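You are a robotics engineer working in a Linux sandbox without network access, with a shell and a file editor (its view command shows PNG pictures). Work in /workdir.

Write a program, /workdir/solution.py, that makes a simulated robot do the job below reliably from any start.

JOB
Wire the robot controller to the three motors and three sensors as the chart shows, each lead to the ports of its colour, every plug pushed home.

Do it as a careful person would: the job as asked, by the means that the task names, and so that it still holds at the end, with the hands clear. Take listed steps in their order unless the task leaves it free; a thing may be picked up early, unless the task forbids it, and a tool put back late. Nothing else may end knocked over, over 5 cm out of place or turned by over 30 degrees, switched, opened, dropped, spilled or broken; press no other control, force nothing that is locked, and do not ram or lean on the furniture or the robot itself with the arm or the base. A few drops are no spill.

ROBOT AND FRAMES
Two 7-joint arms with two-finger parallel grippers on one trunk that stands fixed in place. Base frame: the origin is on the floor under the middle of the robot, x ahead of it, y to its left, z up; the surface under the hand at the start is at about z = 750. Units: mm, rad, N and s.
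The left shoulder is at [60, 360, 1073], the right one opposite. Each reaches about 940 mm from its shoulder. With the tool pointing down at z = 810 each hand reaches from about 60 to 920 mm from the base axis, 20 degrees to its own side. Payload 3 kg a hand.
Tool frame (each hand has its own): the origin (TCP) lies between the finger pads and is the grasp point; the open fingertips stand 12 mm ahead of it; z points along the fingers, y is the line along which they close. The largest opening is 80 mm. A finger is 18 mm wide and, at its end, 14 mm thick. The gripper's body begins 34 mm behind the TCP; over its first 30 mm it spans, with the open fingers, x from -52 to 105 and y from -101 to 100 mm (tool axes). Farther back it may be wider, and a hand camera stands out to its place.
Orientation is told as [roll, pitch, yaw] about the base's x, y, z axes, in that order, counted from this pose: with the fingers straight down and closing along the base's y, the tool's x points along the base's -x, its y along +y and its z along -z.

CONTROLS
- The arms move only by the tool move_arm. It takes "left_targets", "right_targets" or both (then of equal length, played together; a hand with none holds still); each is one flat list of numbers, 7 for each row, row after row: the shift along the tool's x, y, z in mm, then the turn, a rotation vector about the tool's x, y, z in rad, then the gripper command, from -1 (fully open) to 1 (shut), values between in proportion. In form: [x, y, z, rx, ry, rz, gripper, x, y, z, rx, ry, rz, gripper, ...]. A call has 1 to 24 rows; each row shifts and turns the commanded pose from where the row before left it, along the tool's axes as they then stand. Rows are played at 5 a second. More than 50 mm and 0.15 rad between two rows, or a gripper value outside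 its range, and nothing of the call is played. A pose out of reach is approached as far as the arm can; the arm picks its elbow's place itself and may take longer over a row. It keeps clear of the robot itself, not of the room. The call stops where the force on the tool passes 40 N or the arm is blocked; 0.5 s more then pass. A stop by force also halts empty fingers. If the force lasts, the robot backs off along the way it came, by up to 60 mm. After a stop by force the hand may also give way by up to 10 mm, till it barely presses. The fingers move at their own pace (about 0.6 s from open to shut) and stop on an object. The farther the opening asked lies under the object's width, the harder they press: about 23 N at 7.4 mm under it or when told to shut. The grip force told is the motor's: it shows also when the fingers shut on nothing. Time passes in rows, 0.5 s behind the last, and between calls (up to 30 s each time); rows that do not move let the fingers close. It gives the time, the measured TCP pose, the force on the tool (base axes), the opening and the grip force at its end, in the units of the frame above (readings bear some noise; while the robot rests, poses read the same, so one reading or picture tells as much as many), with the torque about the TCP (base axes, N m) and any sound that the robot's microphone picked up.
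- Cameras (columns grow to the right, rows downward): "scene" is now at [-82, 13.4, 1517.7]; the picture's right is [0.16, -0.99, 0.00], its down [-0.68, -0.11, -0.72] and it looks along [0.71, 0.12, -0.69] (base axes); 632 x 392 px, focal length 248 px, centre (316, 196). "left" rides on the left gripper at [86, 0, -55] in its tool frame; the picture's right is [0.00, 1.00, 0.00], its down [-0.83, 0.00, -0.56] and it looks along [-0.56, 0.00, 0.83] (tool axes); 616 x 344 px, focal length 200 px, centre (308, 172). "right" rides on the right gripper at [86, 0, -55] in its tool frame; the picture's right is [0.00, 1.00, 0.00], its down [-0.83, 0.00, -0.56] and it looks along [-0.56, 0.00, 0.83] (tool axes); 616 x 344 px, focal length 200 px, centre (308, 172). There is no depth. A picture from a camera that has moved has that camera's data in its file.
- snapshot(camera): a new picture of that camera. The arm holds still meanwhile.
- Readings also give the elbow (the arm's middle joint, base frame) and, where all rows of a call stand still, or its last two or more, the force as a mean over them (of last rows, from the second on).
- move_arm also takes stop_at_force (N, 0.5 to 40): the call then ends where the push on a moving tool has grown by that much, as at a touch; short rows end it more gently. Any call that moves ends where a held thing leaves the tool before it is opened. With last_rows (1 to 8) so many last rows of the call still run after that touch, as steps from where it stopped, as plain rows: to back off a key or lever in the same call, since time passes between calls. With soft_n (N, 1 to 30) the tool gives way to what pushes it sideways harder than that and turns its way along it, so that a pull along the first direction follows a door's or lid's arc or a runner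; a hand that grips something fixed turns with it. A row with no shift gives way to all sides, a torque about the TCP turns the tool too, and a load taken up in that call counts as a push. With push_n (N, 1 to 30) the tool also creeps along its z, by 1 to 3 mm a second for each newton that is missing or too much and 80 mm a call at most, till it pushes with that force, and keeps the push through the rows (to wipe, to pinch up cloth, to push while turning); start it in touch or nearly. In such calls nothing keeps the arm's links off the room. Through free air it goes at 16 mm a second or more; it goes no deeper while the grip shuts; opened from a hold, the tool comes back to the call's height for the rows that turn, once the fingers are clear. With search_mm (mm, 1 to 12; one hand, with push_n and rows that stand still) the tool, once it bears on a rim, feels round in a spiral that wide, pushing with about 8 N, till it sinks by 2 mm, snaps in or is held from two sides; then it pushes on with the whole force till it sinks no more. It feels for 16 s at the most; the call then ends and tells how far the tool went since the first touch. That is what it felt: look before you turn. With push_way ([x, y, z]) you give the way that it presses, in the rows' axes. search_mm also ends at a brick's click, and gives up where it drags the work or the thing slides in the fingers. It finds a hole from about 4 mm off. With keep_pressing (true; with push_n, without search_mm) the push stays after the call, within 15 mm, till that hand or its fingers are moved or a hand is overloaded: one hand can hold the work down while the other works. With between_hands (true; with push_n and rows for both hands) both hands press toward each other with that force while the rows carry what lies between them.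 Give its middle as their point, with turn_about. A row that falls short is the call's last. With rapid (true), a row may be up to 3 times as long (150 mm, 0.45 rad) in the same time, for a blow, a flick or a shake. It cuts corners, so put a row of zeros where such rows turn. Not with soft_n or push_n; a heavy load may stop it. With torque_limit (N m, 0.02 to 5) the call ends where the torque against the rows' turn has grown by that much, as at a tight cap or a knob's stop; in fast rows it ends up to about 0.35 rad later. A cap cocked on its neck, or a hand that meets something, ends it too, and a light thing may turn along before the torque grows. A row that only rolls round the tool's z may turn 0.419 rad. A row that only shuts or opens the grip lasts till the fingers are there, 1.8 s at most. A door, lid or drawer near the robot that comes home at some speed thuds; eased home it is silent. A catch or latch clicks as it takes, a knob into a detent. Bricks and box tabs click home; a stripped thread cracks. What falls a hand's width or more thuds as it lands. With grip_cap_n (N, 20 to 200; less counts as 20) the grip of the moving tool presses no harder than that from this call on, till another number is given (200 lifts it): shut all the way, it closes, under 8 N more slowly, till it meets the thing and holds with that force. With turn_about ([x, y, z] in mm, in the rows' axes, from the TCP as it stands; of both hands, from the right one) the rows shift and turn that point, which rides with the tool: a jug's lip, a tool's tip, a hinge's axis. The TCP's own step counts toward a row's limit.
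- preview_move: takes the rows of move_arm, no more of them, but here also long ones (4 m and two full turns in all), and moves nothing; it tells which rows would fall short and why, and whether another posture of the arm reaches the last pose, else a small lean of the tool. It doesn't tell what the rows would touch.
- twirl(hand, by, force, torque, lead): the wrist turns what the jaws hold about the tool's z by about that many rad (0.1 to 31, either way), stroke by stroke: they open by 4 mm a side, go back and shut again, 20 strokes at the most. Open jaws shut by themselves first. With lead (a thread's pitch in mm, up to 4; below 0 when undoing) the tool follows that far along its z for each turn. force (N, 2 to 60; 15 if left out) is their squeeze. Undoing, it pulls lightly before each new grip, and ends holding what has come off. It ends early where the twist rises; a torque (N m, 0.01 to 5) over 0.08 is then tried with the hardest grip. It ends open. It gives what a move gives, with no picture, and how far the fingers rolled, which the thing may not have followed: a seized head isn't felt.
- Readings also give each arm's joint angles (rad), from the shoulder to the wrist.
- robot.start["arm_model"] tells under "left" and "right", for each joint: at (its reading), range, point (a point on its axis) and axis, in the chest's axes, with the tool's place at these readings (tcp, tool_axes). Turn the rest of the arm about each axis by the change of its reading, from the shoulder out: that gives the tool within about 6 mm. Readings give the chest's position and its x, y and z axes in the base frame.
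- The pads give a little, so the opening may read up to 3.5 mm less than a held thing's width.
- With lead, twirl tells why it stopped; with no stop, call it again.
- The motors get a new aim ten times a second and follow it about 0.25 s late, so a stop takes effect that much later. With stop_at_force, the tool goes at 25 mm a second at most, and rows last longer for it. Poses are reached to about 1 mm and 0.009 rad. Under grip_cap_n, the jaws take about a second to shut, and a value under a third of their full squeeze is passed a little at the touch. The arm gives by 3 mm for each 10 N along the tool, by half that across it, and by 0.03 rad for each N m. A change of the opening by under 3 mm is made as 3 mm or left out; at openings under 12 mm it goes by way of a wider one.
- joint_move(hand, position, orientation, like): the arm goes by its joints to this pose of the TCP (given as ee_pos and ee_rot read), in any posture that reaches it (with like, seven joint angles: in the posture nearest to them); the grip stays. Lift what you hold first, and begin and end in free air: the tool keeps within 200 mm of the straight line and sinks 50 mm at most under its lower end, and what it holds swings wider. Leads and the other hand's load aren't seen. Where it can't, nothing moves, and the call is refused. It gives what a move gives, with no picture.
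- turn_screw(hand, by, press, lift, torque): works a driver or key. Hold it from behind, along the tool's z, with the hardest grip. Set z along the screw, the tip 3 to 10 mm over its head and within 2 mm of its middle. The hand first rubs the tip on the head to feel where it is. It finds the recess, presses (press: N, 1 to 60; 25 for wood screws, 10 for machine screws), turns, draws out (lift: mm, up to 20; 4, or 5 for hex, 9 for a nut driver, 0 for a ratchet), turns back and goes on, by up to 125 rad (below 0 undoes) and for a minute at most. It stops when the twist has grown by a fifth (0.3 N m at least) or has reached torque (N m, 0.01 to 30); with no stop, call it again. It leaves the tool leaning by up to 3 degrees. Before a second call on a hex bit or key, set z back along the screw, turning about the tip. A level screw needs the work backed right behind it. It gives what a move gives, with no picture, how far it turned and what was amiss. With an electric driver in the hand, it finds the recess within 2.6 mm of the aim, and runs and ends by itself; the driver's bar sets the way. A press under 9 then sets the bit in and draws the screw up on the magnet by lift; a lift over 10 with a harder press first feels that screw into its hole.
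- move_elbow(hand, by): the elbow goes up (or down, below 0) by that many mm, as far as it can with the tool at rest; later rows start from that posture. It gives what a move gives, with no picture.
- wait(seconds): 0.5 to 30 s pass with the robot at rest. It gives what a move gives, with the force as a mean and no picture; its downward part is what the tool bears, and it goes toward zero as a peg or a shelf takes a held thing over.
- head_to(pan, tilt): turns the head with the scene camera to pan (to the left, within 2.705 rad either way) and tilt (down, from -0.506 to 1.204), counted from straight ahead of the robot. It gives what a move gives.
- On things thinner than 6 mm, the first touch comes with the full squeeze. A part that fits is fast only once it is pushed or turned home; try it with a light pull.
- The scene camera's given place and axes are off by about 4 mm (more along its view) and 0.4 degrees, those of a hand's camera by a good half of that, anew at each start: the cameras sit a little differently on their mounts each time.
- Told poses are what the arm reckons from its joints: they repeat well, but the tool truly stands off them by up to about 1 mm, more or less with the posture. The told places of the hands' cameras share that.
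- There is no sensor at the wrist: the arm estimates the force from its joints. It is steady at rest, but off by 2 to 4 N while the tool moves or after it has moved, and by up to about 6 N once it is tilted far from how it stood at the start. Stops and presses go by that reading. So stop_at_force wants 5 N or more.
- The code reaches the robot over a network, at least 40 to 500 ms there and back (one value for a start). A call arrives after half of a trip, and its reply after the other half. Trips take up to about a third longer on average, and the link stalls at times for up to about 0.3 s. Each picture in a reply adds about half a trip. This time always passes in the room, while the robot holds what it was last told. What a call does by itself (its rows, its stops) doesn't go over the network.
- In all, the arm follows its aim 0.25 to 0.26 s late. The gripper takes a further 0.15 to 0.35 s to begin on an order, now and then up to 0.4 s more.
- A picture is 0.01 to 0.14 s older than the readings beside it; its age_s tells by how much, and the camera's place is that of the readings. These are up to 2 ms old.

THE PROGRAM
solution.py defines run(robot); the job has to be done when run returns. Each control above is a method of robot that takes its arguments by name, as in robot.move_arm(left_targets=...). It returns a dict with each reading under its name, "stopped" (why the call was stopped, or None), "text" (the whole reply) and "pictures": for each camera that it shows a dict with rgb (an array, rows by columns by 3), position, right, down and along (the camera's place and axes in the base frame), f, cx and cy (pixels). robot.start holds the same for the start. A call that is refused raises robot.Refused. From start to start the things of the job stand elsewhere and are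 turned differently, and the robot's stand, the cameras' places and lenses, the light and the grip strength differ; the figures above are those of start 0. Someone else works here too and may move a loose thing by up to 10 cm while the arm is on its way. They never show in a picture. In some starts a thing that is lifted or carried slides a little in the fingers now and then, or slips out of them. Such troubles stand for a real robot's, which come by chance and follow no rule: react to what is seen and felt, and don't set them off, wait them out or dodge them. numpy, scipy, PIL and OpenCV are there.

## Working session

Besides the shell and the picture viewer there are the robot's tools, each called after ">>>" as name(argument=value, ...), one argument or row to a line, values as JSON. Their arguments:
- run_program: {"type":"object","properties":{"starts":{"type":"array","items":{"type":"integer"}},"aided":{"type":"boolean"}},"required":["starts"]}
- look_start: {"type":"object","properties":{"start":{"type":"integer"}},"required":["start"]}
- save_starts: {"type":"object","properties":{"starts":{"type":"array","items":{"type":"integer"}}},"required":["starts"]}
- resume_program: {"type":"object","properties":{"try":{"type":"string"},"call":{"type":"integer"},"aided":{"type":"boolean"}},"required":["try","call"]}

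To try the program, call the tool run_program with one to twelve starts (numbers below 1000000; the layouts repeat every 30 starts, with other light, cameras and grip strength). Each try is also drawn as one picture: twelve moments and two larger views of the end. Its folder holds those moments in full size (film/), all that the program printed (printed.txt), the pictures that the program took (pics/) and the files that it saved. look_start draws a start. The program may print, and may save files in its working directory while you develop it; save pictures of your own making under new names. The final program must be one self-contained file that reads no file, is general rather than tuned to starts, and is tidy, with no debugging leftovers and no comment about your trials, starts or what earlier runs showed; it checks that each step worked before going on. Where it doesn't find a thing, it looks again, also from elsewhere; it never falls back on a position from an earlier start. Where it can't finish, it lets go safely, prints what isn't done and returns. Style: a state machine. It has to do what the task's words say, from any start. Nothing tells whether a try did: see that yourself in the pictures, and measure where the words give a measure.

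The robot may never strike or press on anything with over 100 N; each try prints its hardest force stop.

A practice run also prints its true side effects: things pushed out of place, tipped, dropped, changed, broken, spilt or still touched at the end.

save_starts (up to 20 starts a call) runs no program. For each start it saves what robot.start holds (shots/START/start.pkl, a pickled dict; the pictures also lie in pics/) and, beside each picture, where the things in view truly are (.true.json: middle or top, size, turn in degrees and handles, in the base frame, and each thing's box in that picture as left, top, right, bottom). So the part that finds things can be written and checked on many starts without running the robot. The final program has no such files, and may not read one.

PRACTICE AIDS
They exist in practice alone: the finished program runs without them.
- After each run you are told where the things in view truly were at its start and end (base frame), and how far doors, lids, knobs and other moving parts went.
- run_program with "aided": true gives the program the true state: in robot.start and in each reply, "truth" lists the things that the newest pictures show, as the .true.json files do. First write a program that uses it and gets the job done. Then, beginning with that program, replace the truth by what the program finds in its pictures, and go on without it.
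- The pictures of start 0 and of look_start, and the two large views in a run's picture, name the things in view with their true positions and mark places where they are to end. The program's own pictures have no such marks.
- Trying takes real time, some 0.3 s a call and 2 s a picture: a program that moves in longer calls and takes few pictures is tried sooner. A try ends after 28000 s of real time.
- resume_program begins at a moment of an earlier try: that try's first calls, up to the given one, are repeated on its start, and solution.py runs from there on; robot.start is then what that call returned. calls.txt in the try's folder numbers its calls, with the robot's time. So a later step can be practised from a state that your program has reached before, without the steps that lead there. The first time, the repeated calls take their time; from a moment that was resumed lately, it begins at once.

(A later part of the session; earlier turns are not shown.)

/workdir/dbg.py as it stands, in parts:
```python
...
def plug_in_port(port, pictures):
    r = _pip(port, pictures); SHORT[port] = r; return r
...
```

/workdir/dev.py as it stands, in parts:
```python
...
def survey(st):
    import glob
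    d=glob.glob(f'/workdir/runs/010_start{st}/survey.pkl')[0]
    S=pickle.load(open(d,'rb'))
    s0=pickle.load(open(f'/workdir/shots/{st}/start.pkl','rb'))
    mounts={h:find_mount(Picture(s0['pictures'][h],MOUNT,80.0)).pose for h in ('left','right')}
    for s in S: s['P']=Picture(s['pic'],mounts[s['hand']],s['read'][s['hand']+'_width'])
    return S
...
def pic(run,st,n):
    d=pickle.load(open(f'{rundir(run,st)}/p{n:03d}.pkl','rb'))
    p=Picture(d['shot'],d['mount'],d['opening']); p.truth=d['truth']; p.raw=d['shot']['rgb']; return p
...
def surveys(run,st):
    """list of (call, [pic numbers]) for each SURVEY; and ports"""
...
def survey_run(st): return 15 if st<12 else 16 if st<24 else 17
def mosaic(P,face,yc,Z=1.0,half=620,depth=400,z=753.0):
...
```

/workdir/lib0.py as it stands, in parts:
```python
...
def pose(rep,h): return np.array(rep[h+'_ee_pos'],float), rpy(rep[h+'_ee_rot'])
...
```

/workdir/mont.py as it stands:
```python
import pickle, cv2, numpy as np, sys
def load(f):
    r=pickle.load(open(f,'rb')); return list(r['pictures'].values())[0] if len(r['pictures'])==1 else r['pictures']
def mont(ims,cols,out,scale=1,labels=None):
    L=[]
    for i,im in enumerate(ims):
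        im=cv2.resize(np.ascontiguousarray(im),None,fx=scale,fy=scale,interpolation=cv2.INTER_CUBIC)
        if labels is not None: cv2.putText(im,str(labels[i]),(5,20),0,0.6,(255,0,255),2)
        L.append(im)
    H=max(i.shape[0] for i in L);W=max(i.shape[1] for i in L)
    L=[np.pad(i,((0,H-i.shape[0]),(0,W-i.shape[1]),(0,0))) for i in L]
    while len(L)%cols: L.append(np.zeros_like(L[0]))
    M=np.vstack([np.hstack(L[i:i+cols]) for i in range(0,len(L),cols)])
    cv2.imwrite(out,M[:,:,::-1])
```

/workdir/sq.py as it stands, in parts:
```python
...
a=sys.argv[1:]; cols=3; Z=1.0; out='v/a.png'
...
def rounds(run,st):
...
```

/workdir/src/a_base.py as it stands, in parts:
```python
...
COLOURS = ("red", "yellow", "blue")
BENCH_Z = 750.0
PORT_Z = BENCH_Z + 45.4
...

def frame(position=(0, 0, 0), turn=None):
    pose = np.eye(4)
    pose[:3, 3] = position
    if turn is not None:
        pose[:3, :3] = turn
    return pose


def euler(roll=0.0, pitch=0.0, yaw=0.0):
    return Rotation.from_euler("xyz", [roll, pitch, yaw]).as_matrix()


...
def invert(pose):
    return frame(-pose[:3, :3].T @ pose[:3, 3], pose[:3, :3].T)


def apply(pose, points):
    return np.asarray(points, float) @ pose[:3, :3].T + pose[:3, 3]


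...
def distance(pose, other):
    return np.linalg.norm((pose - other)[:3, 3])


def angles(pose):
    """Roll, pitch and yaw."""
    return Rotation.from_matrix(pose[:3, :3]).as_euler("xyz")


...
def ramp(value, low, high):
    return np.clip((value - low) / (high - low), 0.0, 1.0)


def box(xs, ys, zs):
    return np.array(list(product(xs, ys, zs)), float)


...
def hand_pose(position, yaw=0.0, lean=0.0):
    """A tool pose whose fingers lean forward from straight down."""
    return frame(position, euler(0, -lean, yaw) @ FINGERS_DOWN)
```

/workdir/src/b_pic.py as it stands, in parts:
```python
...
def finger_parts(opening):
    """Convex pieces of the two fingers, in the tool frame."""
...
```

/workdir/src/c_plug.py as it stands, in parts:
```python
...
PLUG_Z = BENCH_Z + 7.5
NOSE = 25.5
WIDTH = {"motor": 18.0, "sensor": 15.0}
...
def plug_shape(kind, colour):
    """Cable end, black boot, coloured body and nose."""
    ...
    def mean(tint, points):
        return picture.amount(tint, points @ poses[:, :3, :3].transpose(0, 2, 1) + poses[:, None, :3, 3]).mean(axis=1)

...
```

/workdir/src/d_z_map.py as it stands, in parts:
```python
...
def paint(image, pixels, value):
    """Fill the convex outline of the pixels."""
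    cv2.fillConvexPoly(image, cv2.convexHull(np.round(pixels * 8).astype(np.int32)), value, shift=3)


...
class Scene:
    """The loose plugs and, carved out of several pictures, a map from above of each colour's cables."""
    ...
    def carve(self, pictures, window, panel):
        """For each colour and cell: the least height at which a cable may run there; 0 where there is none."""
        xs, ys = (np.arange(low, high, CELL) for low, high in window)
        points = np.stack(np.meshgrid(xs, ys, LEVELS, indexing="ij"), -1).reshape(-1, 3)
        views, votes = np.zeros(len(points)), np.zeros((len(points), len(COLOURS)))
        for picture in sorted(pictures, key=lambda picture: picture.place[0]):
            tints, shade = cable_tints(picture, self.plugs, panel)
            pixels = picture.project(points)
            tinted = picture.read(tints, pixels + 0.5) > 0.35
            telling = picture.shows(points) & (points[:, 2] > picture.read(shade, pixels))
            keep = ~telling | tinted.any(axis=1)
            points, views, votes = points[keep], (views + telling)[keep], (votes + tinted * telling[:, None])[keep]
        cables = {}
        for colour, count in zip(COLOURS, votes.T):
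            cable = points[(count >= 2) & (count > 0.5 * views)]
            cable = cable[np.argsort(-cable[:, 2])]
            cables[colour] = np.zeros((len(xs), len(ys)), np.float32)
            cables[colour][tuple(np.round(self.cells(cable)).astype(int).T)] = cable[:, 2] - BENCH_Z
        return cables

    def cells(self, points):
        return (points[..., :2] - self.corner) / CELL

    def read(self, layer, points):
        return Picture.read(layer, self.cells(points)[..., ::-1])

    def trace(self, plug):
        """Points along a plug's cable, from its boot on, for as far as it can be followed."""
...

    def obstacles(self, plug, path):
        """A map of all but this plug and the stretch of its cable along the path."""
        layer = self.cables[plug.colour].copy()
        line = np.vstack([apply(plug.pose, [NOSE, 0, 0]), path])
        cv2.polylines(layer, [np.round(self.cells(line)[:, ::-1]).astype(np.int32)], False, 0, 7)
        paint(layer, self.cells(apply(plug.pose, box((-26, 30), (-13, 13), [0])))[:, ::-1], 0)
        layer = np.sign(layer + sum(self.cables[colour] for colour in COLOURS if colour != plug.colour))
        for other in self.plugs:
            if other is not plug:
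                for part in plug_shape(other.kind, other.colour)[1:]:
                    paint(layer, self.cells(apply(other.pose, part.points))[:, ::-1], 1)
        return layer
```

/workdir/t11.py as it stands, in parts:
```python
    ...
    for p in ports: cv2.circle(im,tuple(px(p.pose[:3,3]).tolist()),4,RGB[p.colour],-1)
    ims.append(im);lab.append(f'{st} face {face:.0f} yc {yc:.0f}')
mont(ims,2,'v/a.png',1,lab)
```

View /workdir/v/a.png

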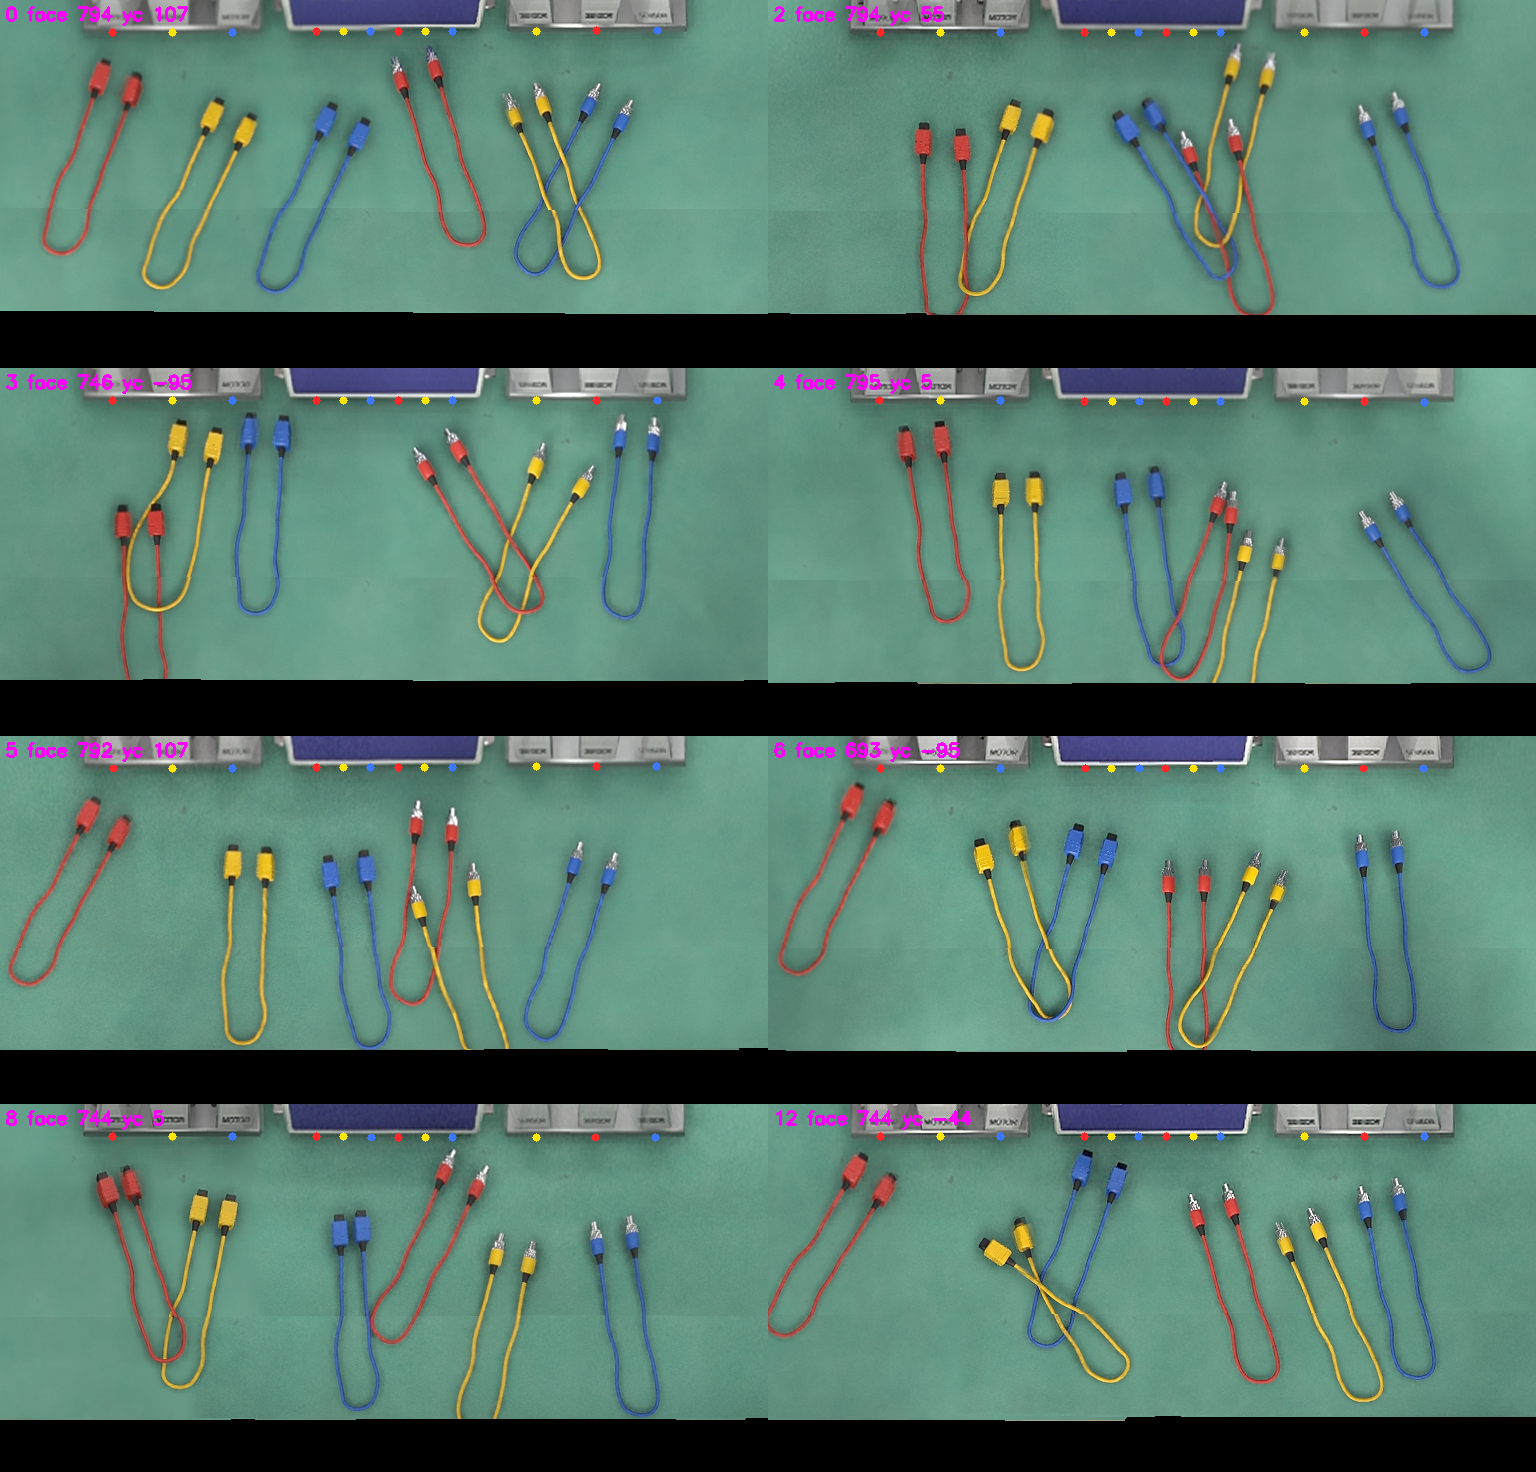

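```bash
cd /workdir && cat > t12.py <<'EOF'
import sys
from dev import *
ims=[];lab=[]
for st in map(int,sys.argv[1:]):
    s=pickle.load(open(f'shots/{st}/start.pkl','rb'))['pictures']['scene']
    run=survey_run(st); S,ports=surveys(run,st); face=ports[0].pose[0,3]; yc=np.mean([p.pose[1,3] for p in ports])
    Z=0.4; xs=np.arange(face+60,100,-1/Z); ys=np.arange(yc+900,yc-900,-1/Z)
    G=np.stack(np.meshgrid(xs,ys,[750.],indexing='ij'),-1)[:,:,0]-s['position']
    R=np.array([s['right'],s['down'],s['along']]); L=G@R.T
    uv=(L[...,:2]/L[...,2:]*s['f']+[s['cx']-.5,s['cy']-.5]).astype(np.float32)
    im=cv2.remap(np.ascontiguousarray(s['rgb'][...,:3]),uv,None,cv2.INTER_CUBIC)
    for d in (0,300,400,500):
        r=int((60+d)*Z); cv2.line(im,(0,r),(30,r),(255,0,255),1); cv2.putText(im,str(d),(32,r+4),0,0.35,(255,0,255))
    im=cv2.copyMakeBorder(im,0,max(0,330-im.shape[0]),0,0,0)[:330]
    ims.append(im);lab.append(f'{st} face {face:.0f}')
mont(ims,2,'v/a.png',1,lab)
EOF
python t12.py 0 25 27 24 6 16
```

```text
(no output)
```

View /workdir/v/a.png

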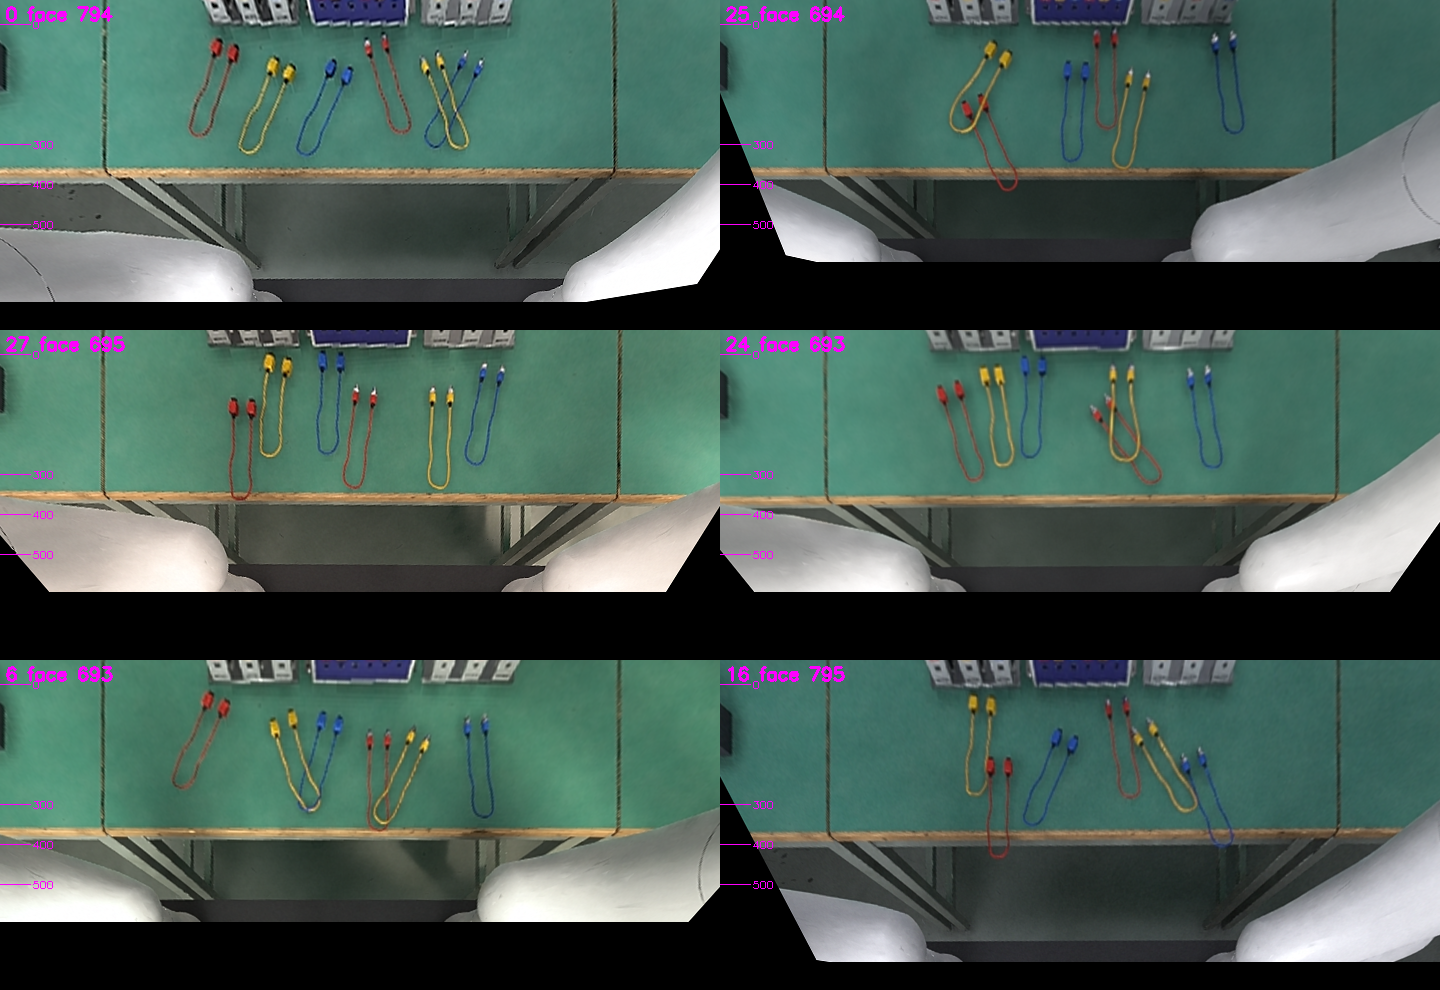

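```bash
cd /workdir && for s in 0 1 4 5; do tail -1 runs/014_start$s/log.txt; done; cat > sq2.py <<'EOF'
import sys
from dev import *
import sq
ims=[];lab=[]
for spec in sq.a:
    run,st,ks=spec.split(':'); R=sq.rounds(run,st); _,ports=surveys(run,st); face=ports[0].pose[0,3]; yc=np.mean([p.pose[1,3] for p in ports])
    K=[]
    for k in ks.split(','): K+=list(range(int(k.split('-')[0]),int(k.split('-')[1])+1)) if '-' in k else [int(k)]
    for k in K:
        if k>=len(R): break
        r=R[k]; P=[pic(run,st,n) for n in r['pics']]
        p=min(P,key=lambda p:abs(p.place[1]-r['pos'][1])+0.8*(p.place[0]-face))
        y0=np.clip(r['pos'][1],p.place[1]-40,p.place[1]+40)
        im,px=mosaic([p],face,y0,sq.Z,half=230,depth=290)
        if r['kind']!='END':
            T=frame(r['pos'],euler(yaw=r['yaw']))
            for s in(-1,1):
                cv2.polylines(im,[px(apply(T,[[-8,s*r['open']/2,0],[10,s*r['open']/2,0],[10,s*(r['open']/2+14),0],[-8,s*(r['open']/2+14),0]]))],True,(255,255,255),1)
            if r['shift'] is not None: cv2.arrowedLine(im,tuple(px(r['pos']).tolist()),tuple(px(r['pos']+r['shift']).tolist()),(255,0,255),1,tipLength=0.1)
        ims.append(im); lab.append(f"{st}:{k} {r['kind'][:2]} {r['name']} {r['cost']} c{r['call']}")
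mont(ims,sq.cols,sq.out,1,lab)
EOF
python sq2.py 14:0:0-19 -c 4 -z 0.85
```

```text
bmD+ bmC car ins put/ bmC+ ymD+ rmD+ rmC car (pop) ins rel PULL:ymC/ PULL:ymC/ ymC+ bsD+ rsC+ ysC (slip) car put/ ysC+ PULL:ysD/ PULL:rsD/ rsD+ PULL:bsC/ PULL:bsC/ PULL:bsC/ PULL:bsC/ PULL:bsC/ PULL:bsC/ PULL:bsC/ PULL:bsC/ PULL:bsC/ PULL:bsC/ fin
rmD+ ymD+ bmD+ bmC+ PULL:ymC/ ymC+ PULL:rmC/ rmC+ ysD+ bsD+ rsD+ PULL:rsC/ rsC+ PULL:ysC/ ysC+ PULL:bsC/ PULL:bsC/ bsC+ fin
rmD+ ymC+ rmC+ ymD+ bmD+ PULL:bmC/ PULL:bmC/ bmC+ bsC+ bsD car ins put/ PULL:bsD/ bsD+ ysD+ PULL:rsD/ rsD+ rsC+ PULL:ysC/ PULL:ysC/ PULL:ysC/ PULL:ysC/ PULL:ysC/ PULL:ysC/ PULL:ysC/ PULL:ysC/ PULL:ysC/ PULL:ysC/ fin
ymD+ ymC+ rmC+ bmC+ PULL:bmD/ bmD+ PULL:rmD/ rmD+ ysD+ rsD+ PULL:bsD/ PULL:rsC/ PULL:rsC/ ysC+ bsD+ bsC+ PULL:rsC/ PULL:rsC/ (pop) PULL:bsC/ PULL:bsC/ PULL:bsC/ PULL:bsC/ PULL:bsC/ (pop) ysC+ PULL:rsC/ PULL:rsC/ fin
```

View /workdir/v/a.png

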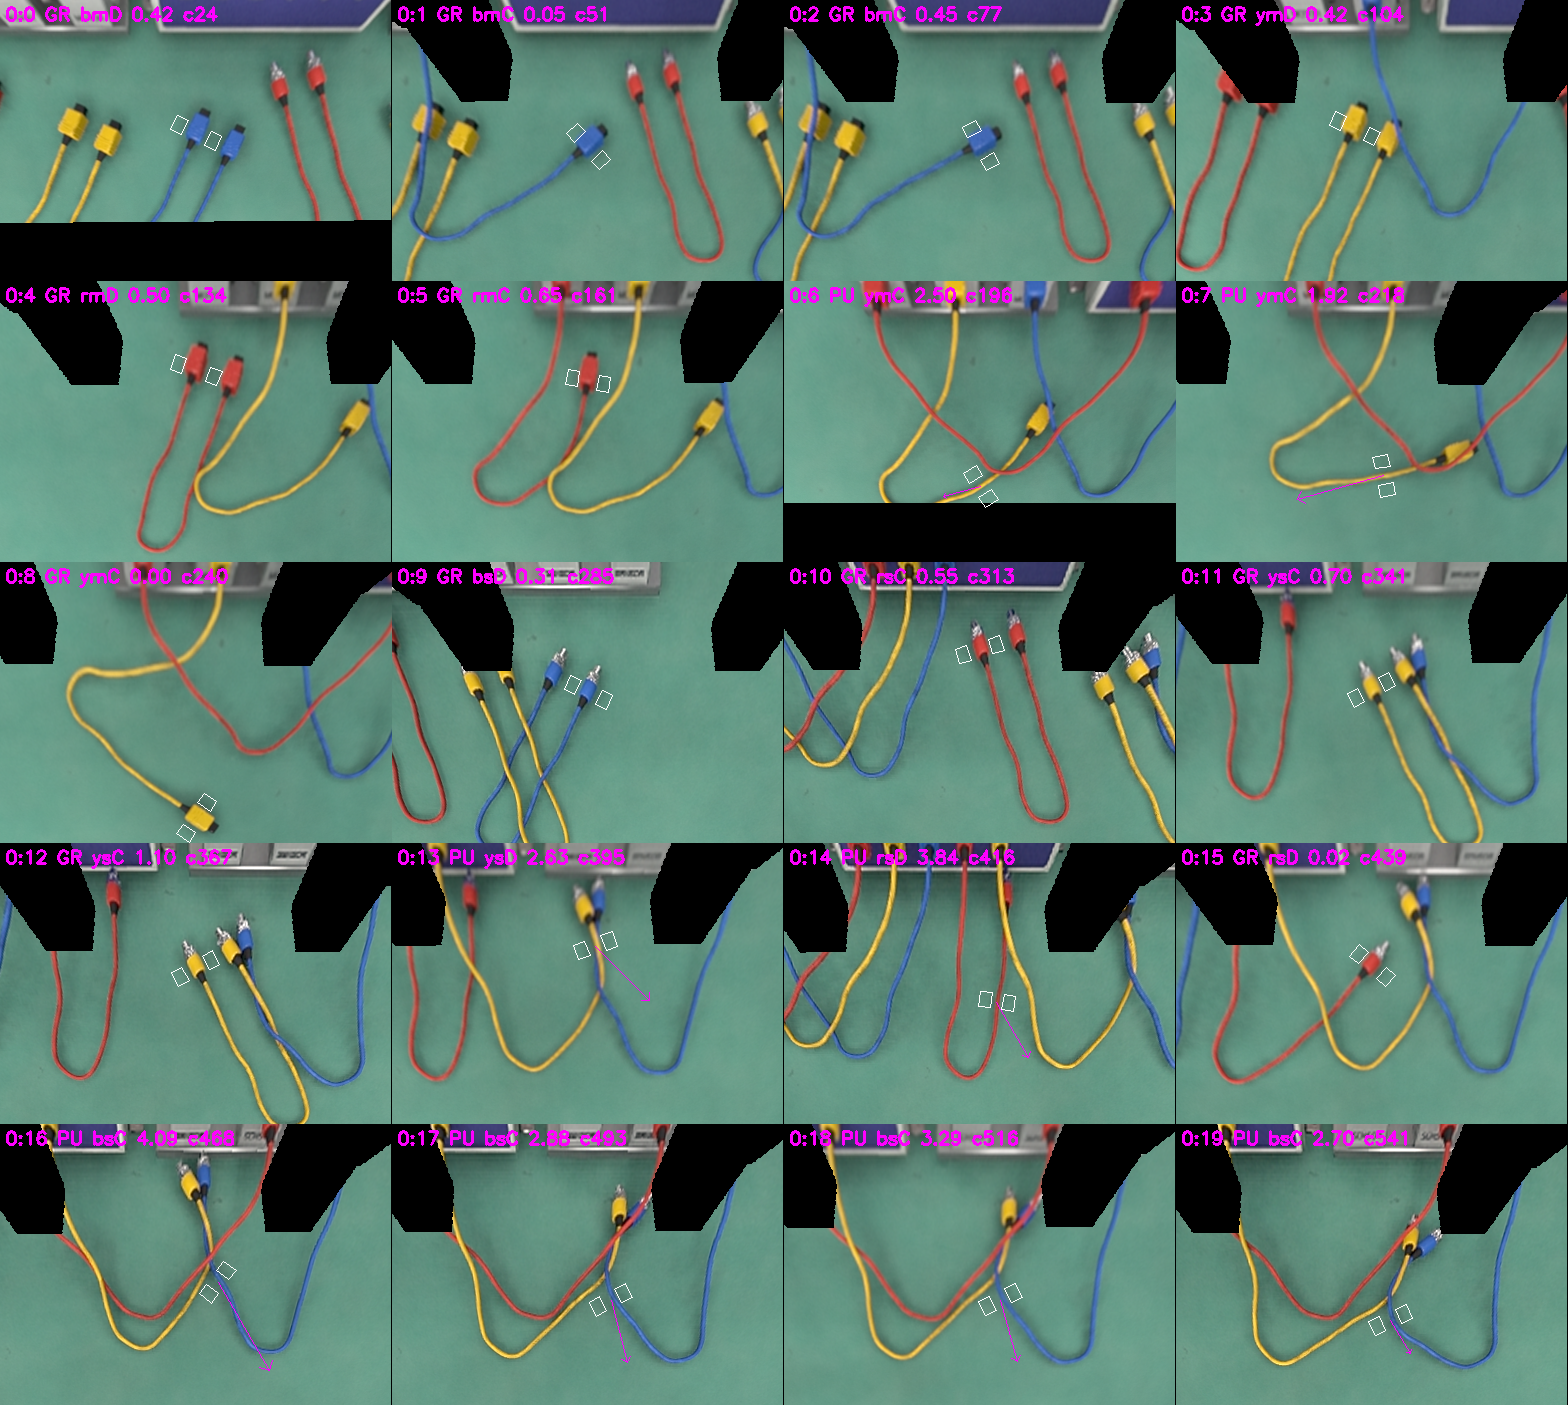

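```bash
cd /workdir && python - <<'EOF'
import re
s=open('src/d_z_map.py').read()
old=s[s.index("        cables = {}\n"):s.index("    def cells(self")]
new='''        cables = {}
        for colour, count in zip(COLOURS, votes.T):
            cable = points[(count >= 2) & (count > 0.5 * views)]
            cells = tuple(np.round(self.cells(cable)).astype(int).T)
            heights, number = np.zeros((2, len(xs), len(ys)), np.float32)
            np.add.at(heights, cells, cable[:, 2] - BENCH_Z)
            np.add.at(number, cells, 1)
            cables[colour] = heights / np.maximum(number, 1)
        return cables

'''
s=s.replace(old,new)
s=s.replace('"""For each colour and cell: the least height at which a cable may run there; 0 where there is none."""','"""For each colour and cell: the height at which a cable runs there; 0 where there is none."""')
old=s[s.index("    def obstacles(self"):]
new='''    def obstacles(self, plug, path):
        """A map of the heights of all but this plug and the stretch of its cable along the path."""
        layer = self.cables[plug.colour].copy()
        line = np.vstack([apply(plug.pose, [NOSE, 0, 0]), path])
        cv2.polylines(layer, [np.round(self.cells(line)[:, ::-1]).astype(np.int32)], False, 0, 7)
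        paint(layer, self.cells(apply(plug.pose, box((-26, 30), (-13, 13), [0])))[:, ::-1], 0)
        layer = np.max([layer] + [self.cables[colour] for colour in COLOURS if colour != plug.colour], axis=0)
        for other in self.plugs:
            if other is not plug:
                for part in plug_shape(other.kind, other.colour)[1:]:
                    paint(layer, self.cells(apply(other.pose, part.points))[:, ::-1], other.pose[2, 3] + 5 - BENCH_Z)
        return layer
'''
s=s.replace(old,new)
open('src/d_z_map.py','w').write(s)
EOF
cat > t13.py <<'EOF'
import sys,time
from dev import *
import sq
ims=[];lab=[]
for spec in sq.a:
    run,st,k=spec.split(':'); r=sq.rounds(run,st)[int(k)]; _,ports=surveys(run,st)
    P=[pic(run,st,n) for n in r['pics']]
    for p in ports: p.filled=min(abs(q.place[1]-p.pose[1,3]) for q in P)<50 and plug_in_port(p,P) is not None
    t=time.time(); M=Scene(P,ports); print(time.time()-t)
    H=np.max([M.cables[c] for c in COLOURS],axis=0)
    im=cv2.applyColorMap(np.clip(H*255/24,0,255).astype(np.uint8),cv2.COLORMAP_JET)[...,::-1].copy(); im[H==0]=0
    j=int(M.cells(r['pos'])[1]); a=int(np.clip(j-110,0,H.shape[1]-220))
    im=cv2.resize(im[50:,a:a+220][::-1,::-1],None,fx=2.3,fy=2.3,interpolation=cv2.INTER_NEAREST)
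    ims.append(im);lab.append(spec)
mont(ims,3,'v/a.png',1,lab)
EOF
python t13.py 14:0:3 14:0:6 14:0:9 14:0:13 14:0:17 14:4:22
```

```text
3.9997520446777344
2.804737091064453
3.2446517944335938
2.35516357421875
2.8852477073669434
2.5163815021514893
```

View /workdir/v/a.png

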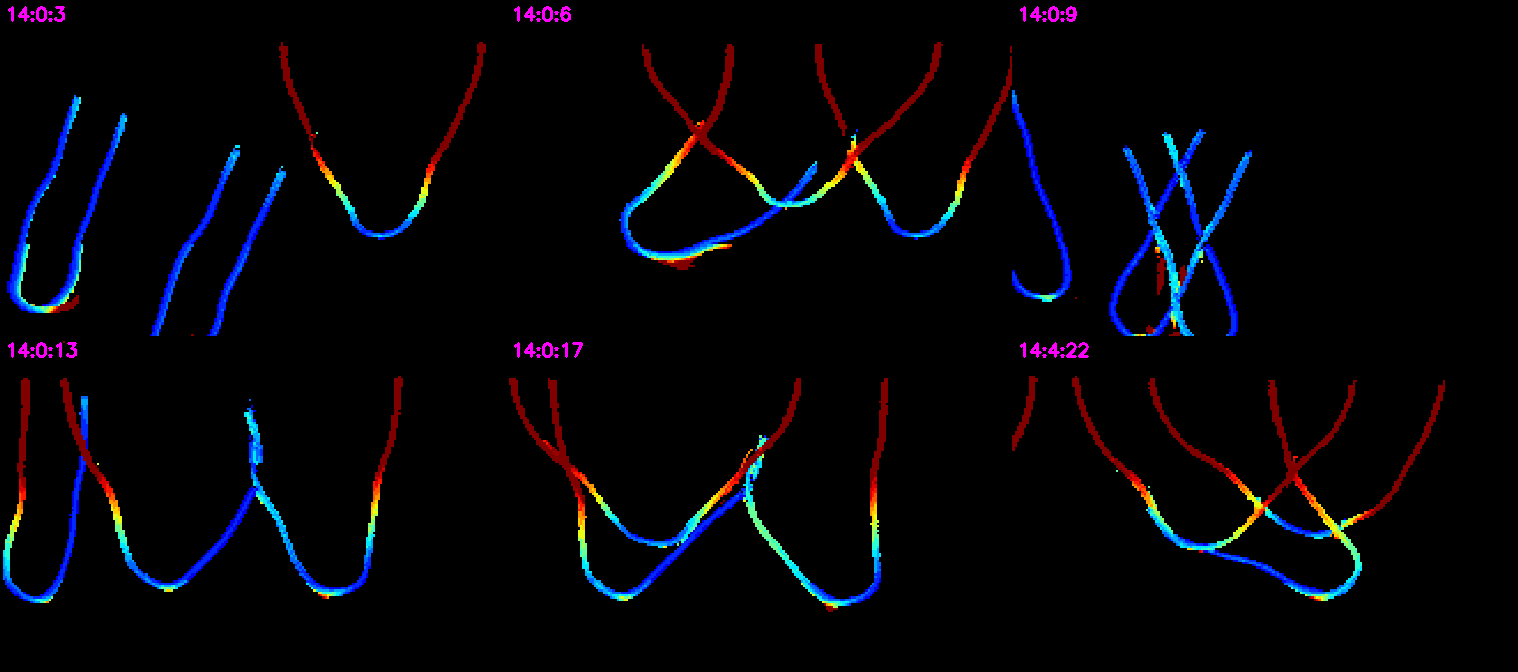

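```bash
cd /workdir && cat > src/f_plan.py <<'EOF'


# ---------------------------------------------------------------- ways to take a plug

RIG_HEIGHT = 100.0
CABLE_LENGTH = 430.0
FLOOR = BENCH_Z + 1.2
OVER_CABLES = BENCH_Z + 5.6
TRACK_STEP = 3.0
FLAT = np.radians(3)
MOST_YAW = 2.1
HAND_HULL = np.vstack([box(np.linspace(-20, 20, 9), np.linspace(-100, 100, 41), [-34]),
                       box((-52, -40, -28), (-15, 0, 15), [-47])])

Landing = namedtuple("Landing", "cost index opening")


@dataclass
class Plan:
    """The fingers land at way[0], slide to way[-1], shut and draw back through retreat.

    Then the hand goes to goal and lays the plug down, or, with no goal, takes it to the port.
    """
    cost: float
    plug: Plug
    port: Port
    arm: Arm
    opening: float
    way: list
    retreat: list
    widths: tuple
    goal: np.ndarray = None


def resting(plug):
    """The pose in which the jaws will hold a plug: unrolled, and flat if it lies on the bench."""
    (x, y, z), (_, pitch, yaw) = plug.pose[:3, 3], angles(plug.pose)
    if z < PLUG_Z + 2.5:
        z, pitch = PLUG_Z, 0.0
    return frame([x, y, z], euler(0, pitch, yaw))


def grasp_pose(point, floor, yaw, lean):
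    """The hand over a point, its fingertips at the height of floor."""
    return hand_pose([point[0], point[1], floor + 9 * np.sin(lean) + 12 * np.cos(lean)], yaw, lean)


def rig_clearance(pose, opening, ports, with_plugs=True):
    """The least gap between the hand and the rig with the plugs that are in it."""
    to_rig = invert(ports[0].pose)
    points = apply(to_rig @ pose, np.vstack([HAND_HULL] + finger_parts(opening)))
    span = apply(to_rig, ports[-1].pose[:3, 3])[1]
    gap = np.max([-points[:, 0], points[:, 1] - 40, span - 40 - points[:, 1],
                  points[:, 2] + PORT_Z - BENCH_Z - RIG_HEIGHT], axis=0).min()
    for port in ports:
        if port.filled and with_plugs and distance(port.pose, pose) < 170:
            offset = points - apply(to_rig, port.pose[:3, 3])
            for length, radius in ((29, 10), (45, 4)):
                nearest = np.clip(offset[:, :1], -length, 0) * [1, 0, 0]
                gap = min(gap, np.linalg.norm(offset - nearest, axis=1).min() - radius)
    return gap


class Planner:
    """The ways to get one loose plug nearer to its port.

    The track is a line from ahead of the nose through the plug and on along its cable. The fingers
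    land astride it where there is room and slide along it, which pushes other leads out of the way.
    """

    def __init__(self, scene, plug, port, ports, arms, failures):
        self.scene, self.plug, self.port, self.ports, self.arms = scene, plug, port, ports, arms
        self.failures = [plan for plan in failures if plan.port is port]
        self.mate = next(other for other in ports if other is not port and (other.kind, other.colour) == plug[:2])
        self.pose = resting(plug)
        self.place, self.yaw, self.width = self.pose[:3, 3], angles(self.pose)[2], WIDTH[plug.kind]
        self.path = scene.trace(plug)
        self.heights = scene.obstacles(plug, self.path)
        self.layers, self.crowds = {}, {}
        line = np.vstack([apply(self.pose, [[60, 0, 0], [0, 0, 0]]), self.path])
        lengths = np.r_[0, np.cumsum(np.linalg.norm(np.diff(line, axis=0), axis=1))] - 60
        self.backs = np.arange(-45, max(lengths[-1] - 9, 25), TRACK_STEP)
        ahead, self.track, behind = (np.transpose([np.interp(self.backs + k, lengths, axis) for axis in line.T]) for k in (-12, 0, 12))
        self.yaws = np.unwrap(np.arctan2(*(ahead - behind).T[1::-1]))

    def index(self, back):
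        return int(np.abs(self.backs - back).argmin())

    def crowding(self, points, yaw, opening, floor=FLOOR, margin=0.0):
        """How much is in the way of the fingers at these points: about 1 for a cable across one finger."""
        if floor not in self.layers:
            self.layers[floor] = (self.heights > 0) * ramp(self.heights + BENCH_Z - floor, -1.5, 1.5).astype(np.float32)
        side = opening / 2 + 15 + margin
        spots = box(np.arange(-9 - margin, 12.1 + margin, 1.5), np.linspace(-side, side, int(side / 0.75)), [0])
        spots = np.einsum("...ij,kj->...ki", euler(yaw=0) if yaw is None else turns_about_z(yaw), spots), spots
        weights = np.where(np.abs(spots[1][:, 1]) < opening / 2, 2.0, 1.0)
        return self.scene.read(self.layers[floor], np.asarray(points)[..., None, :] + spots[0]) @ weights / 45

    def crowd(self, opening, floor=FLOOR):
        """The crowding all along the track."""
        if (opening, floor) not in self.crowds:
            self.crowds[opening, floor] = self.crowding(self.track, self.yaws, opening, floor)
        return self.crowds[opening, floor]
EOF
echo
```

```text
(no output)
```

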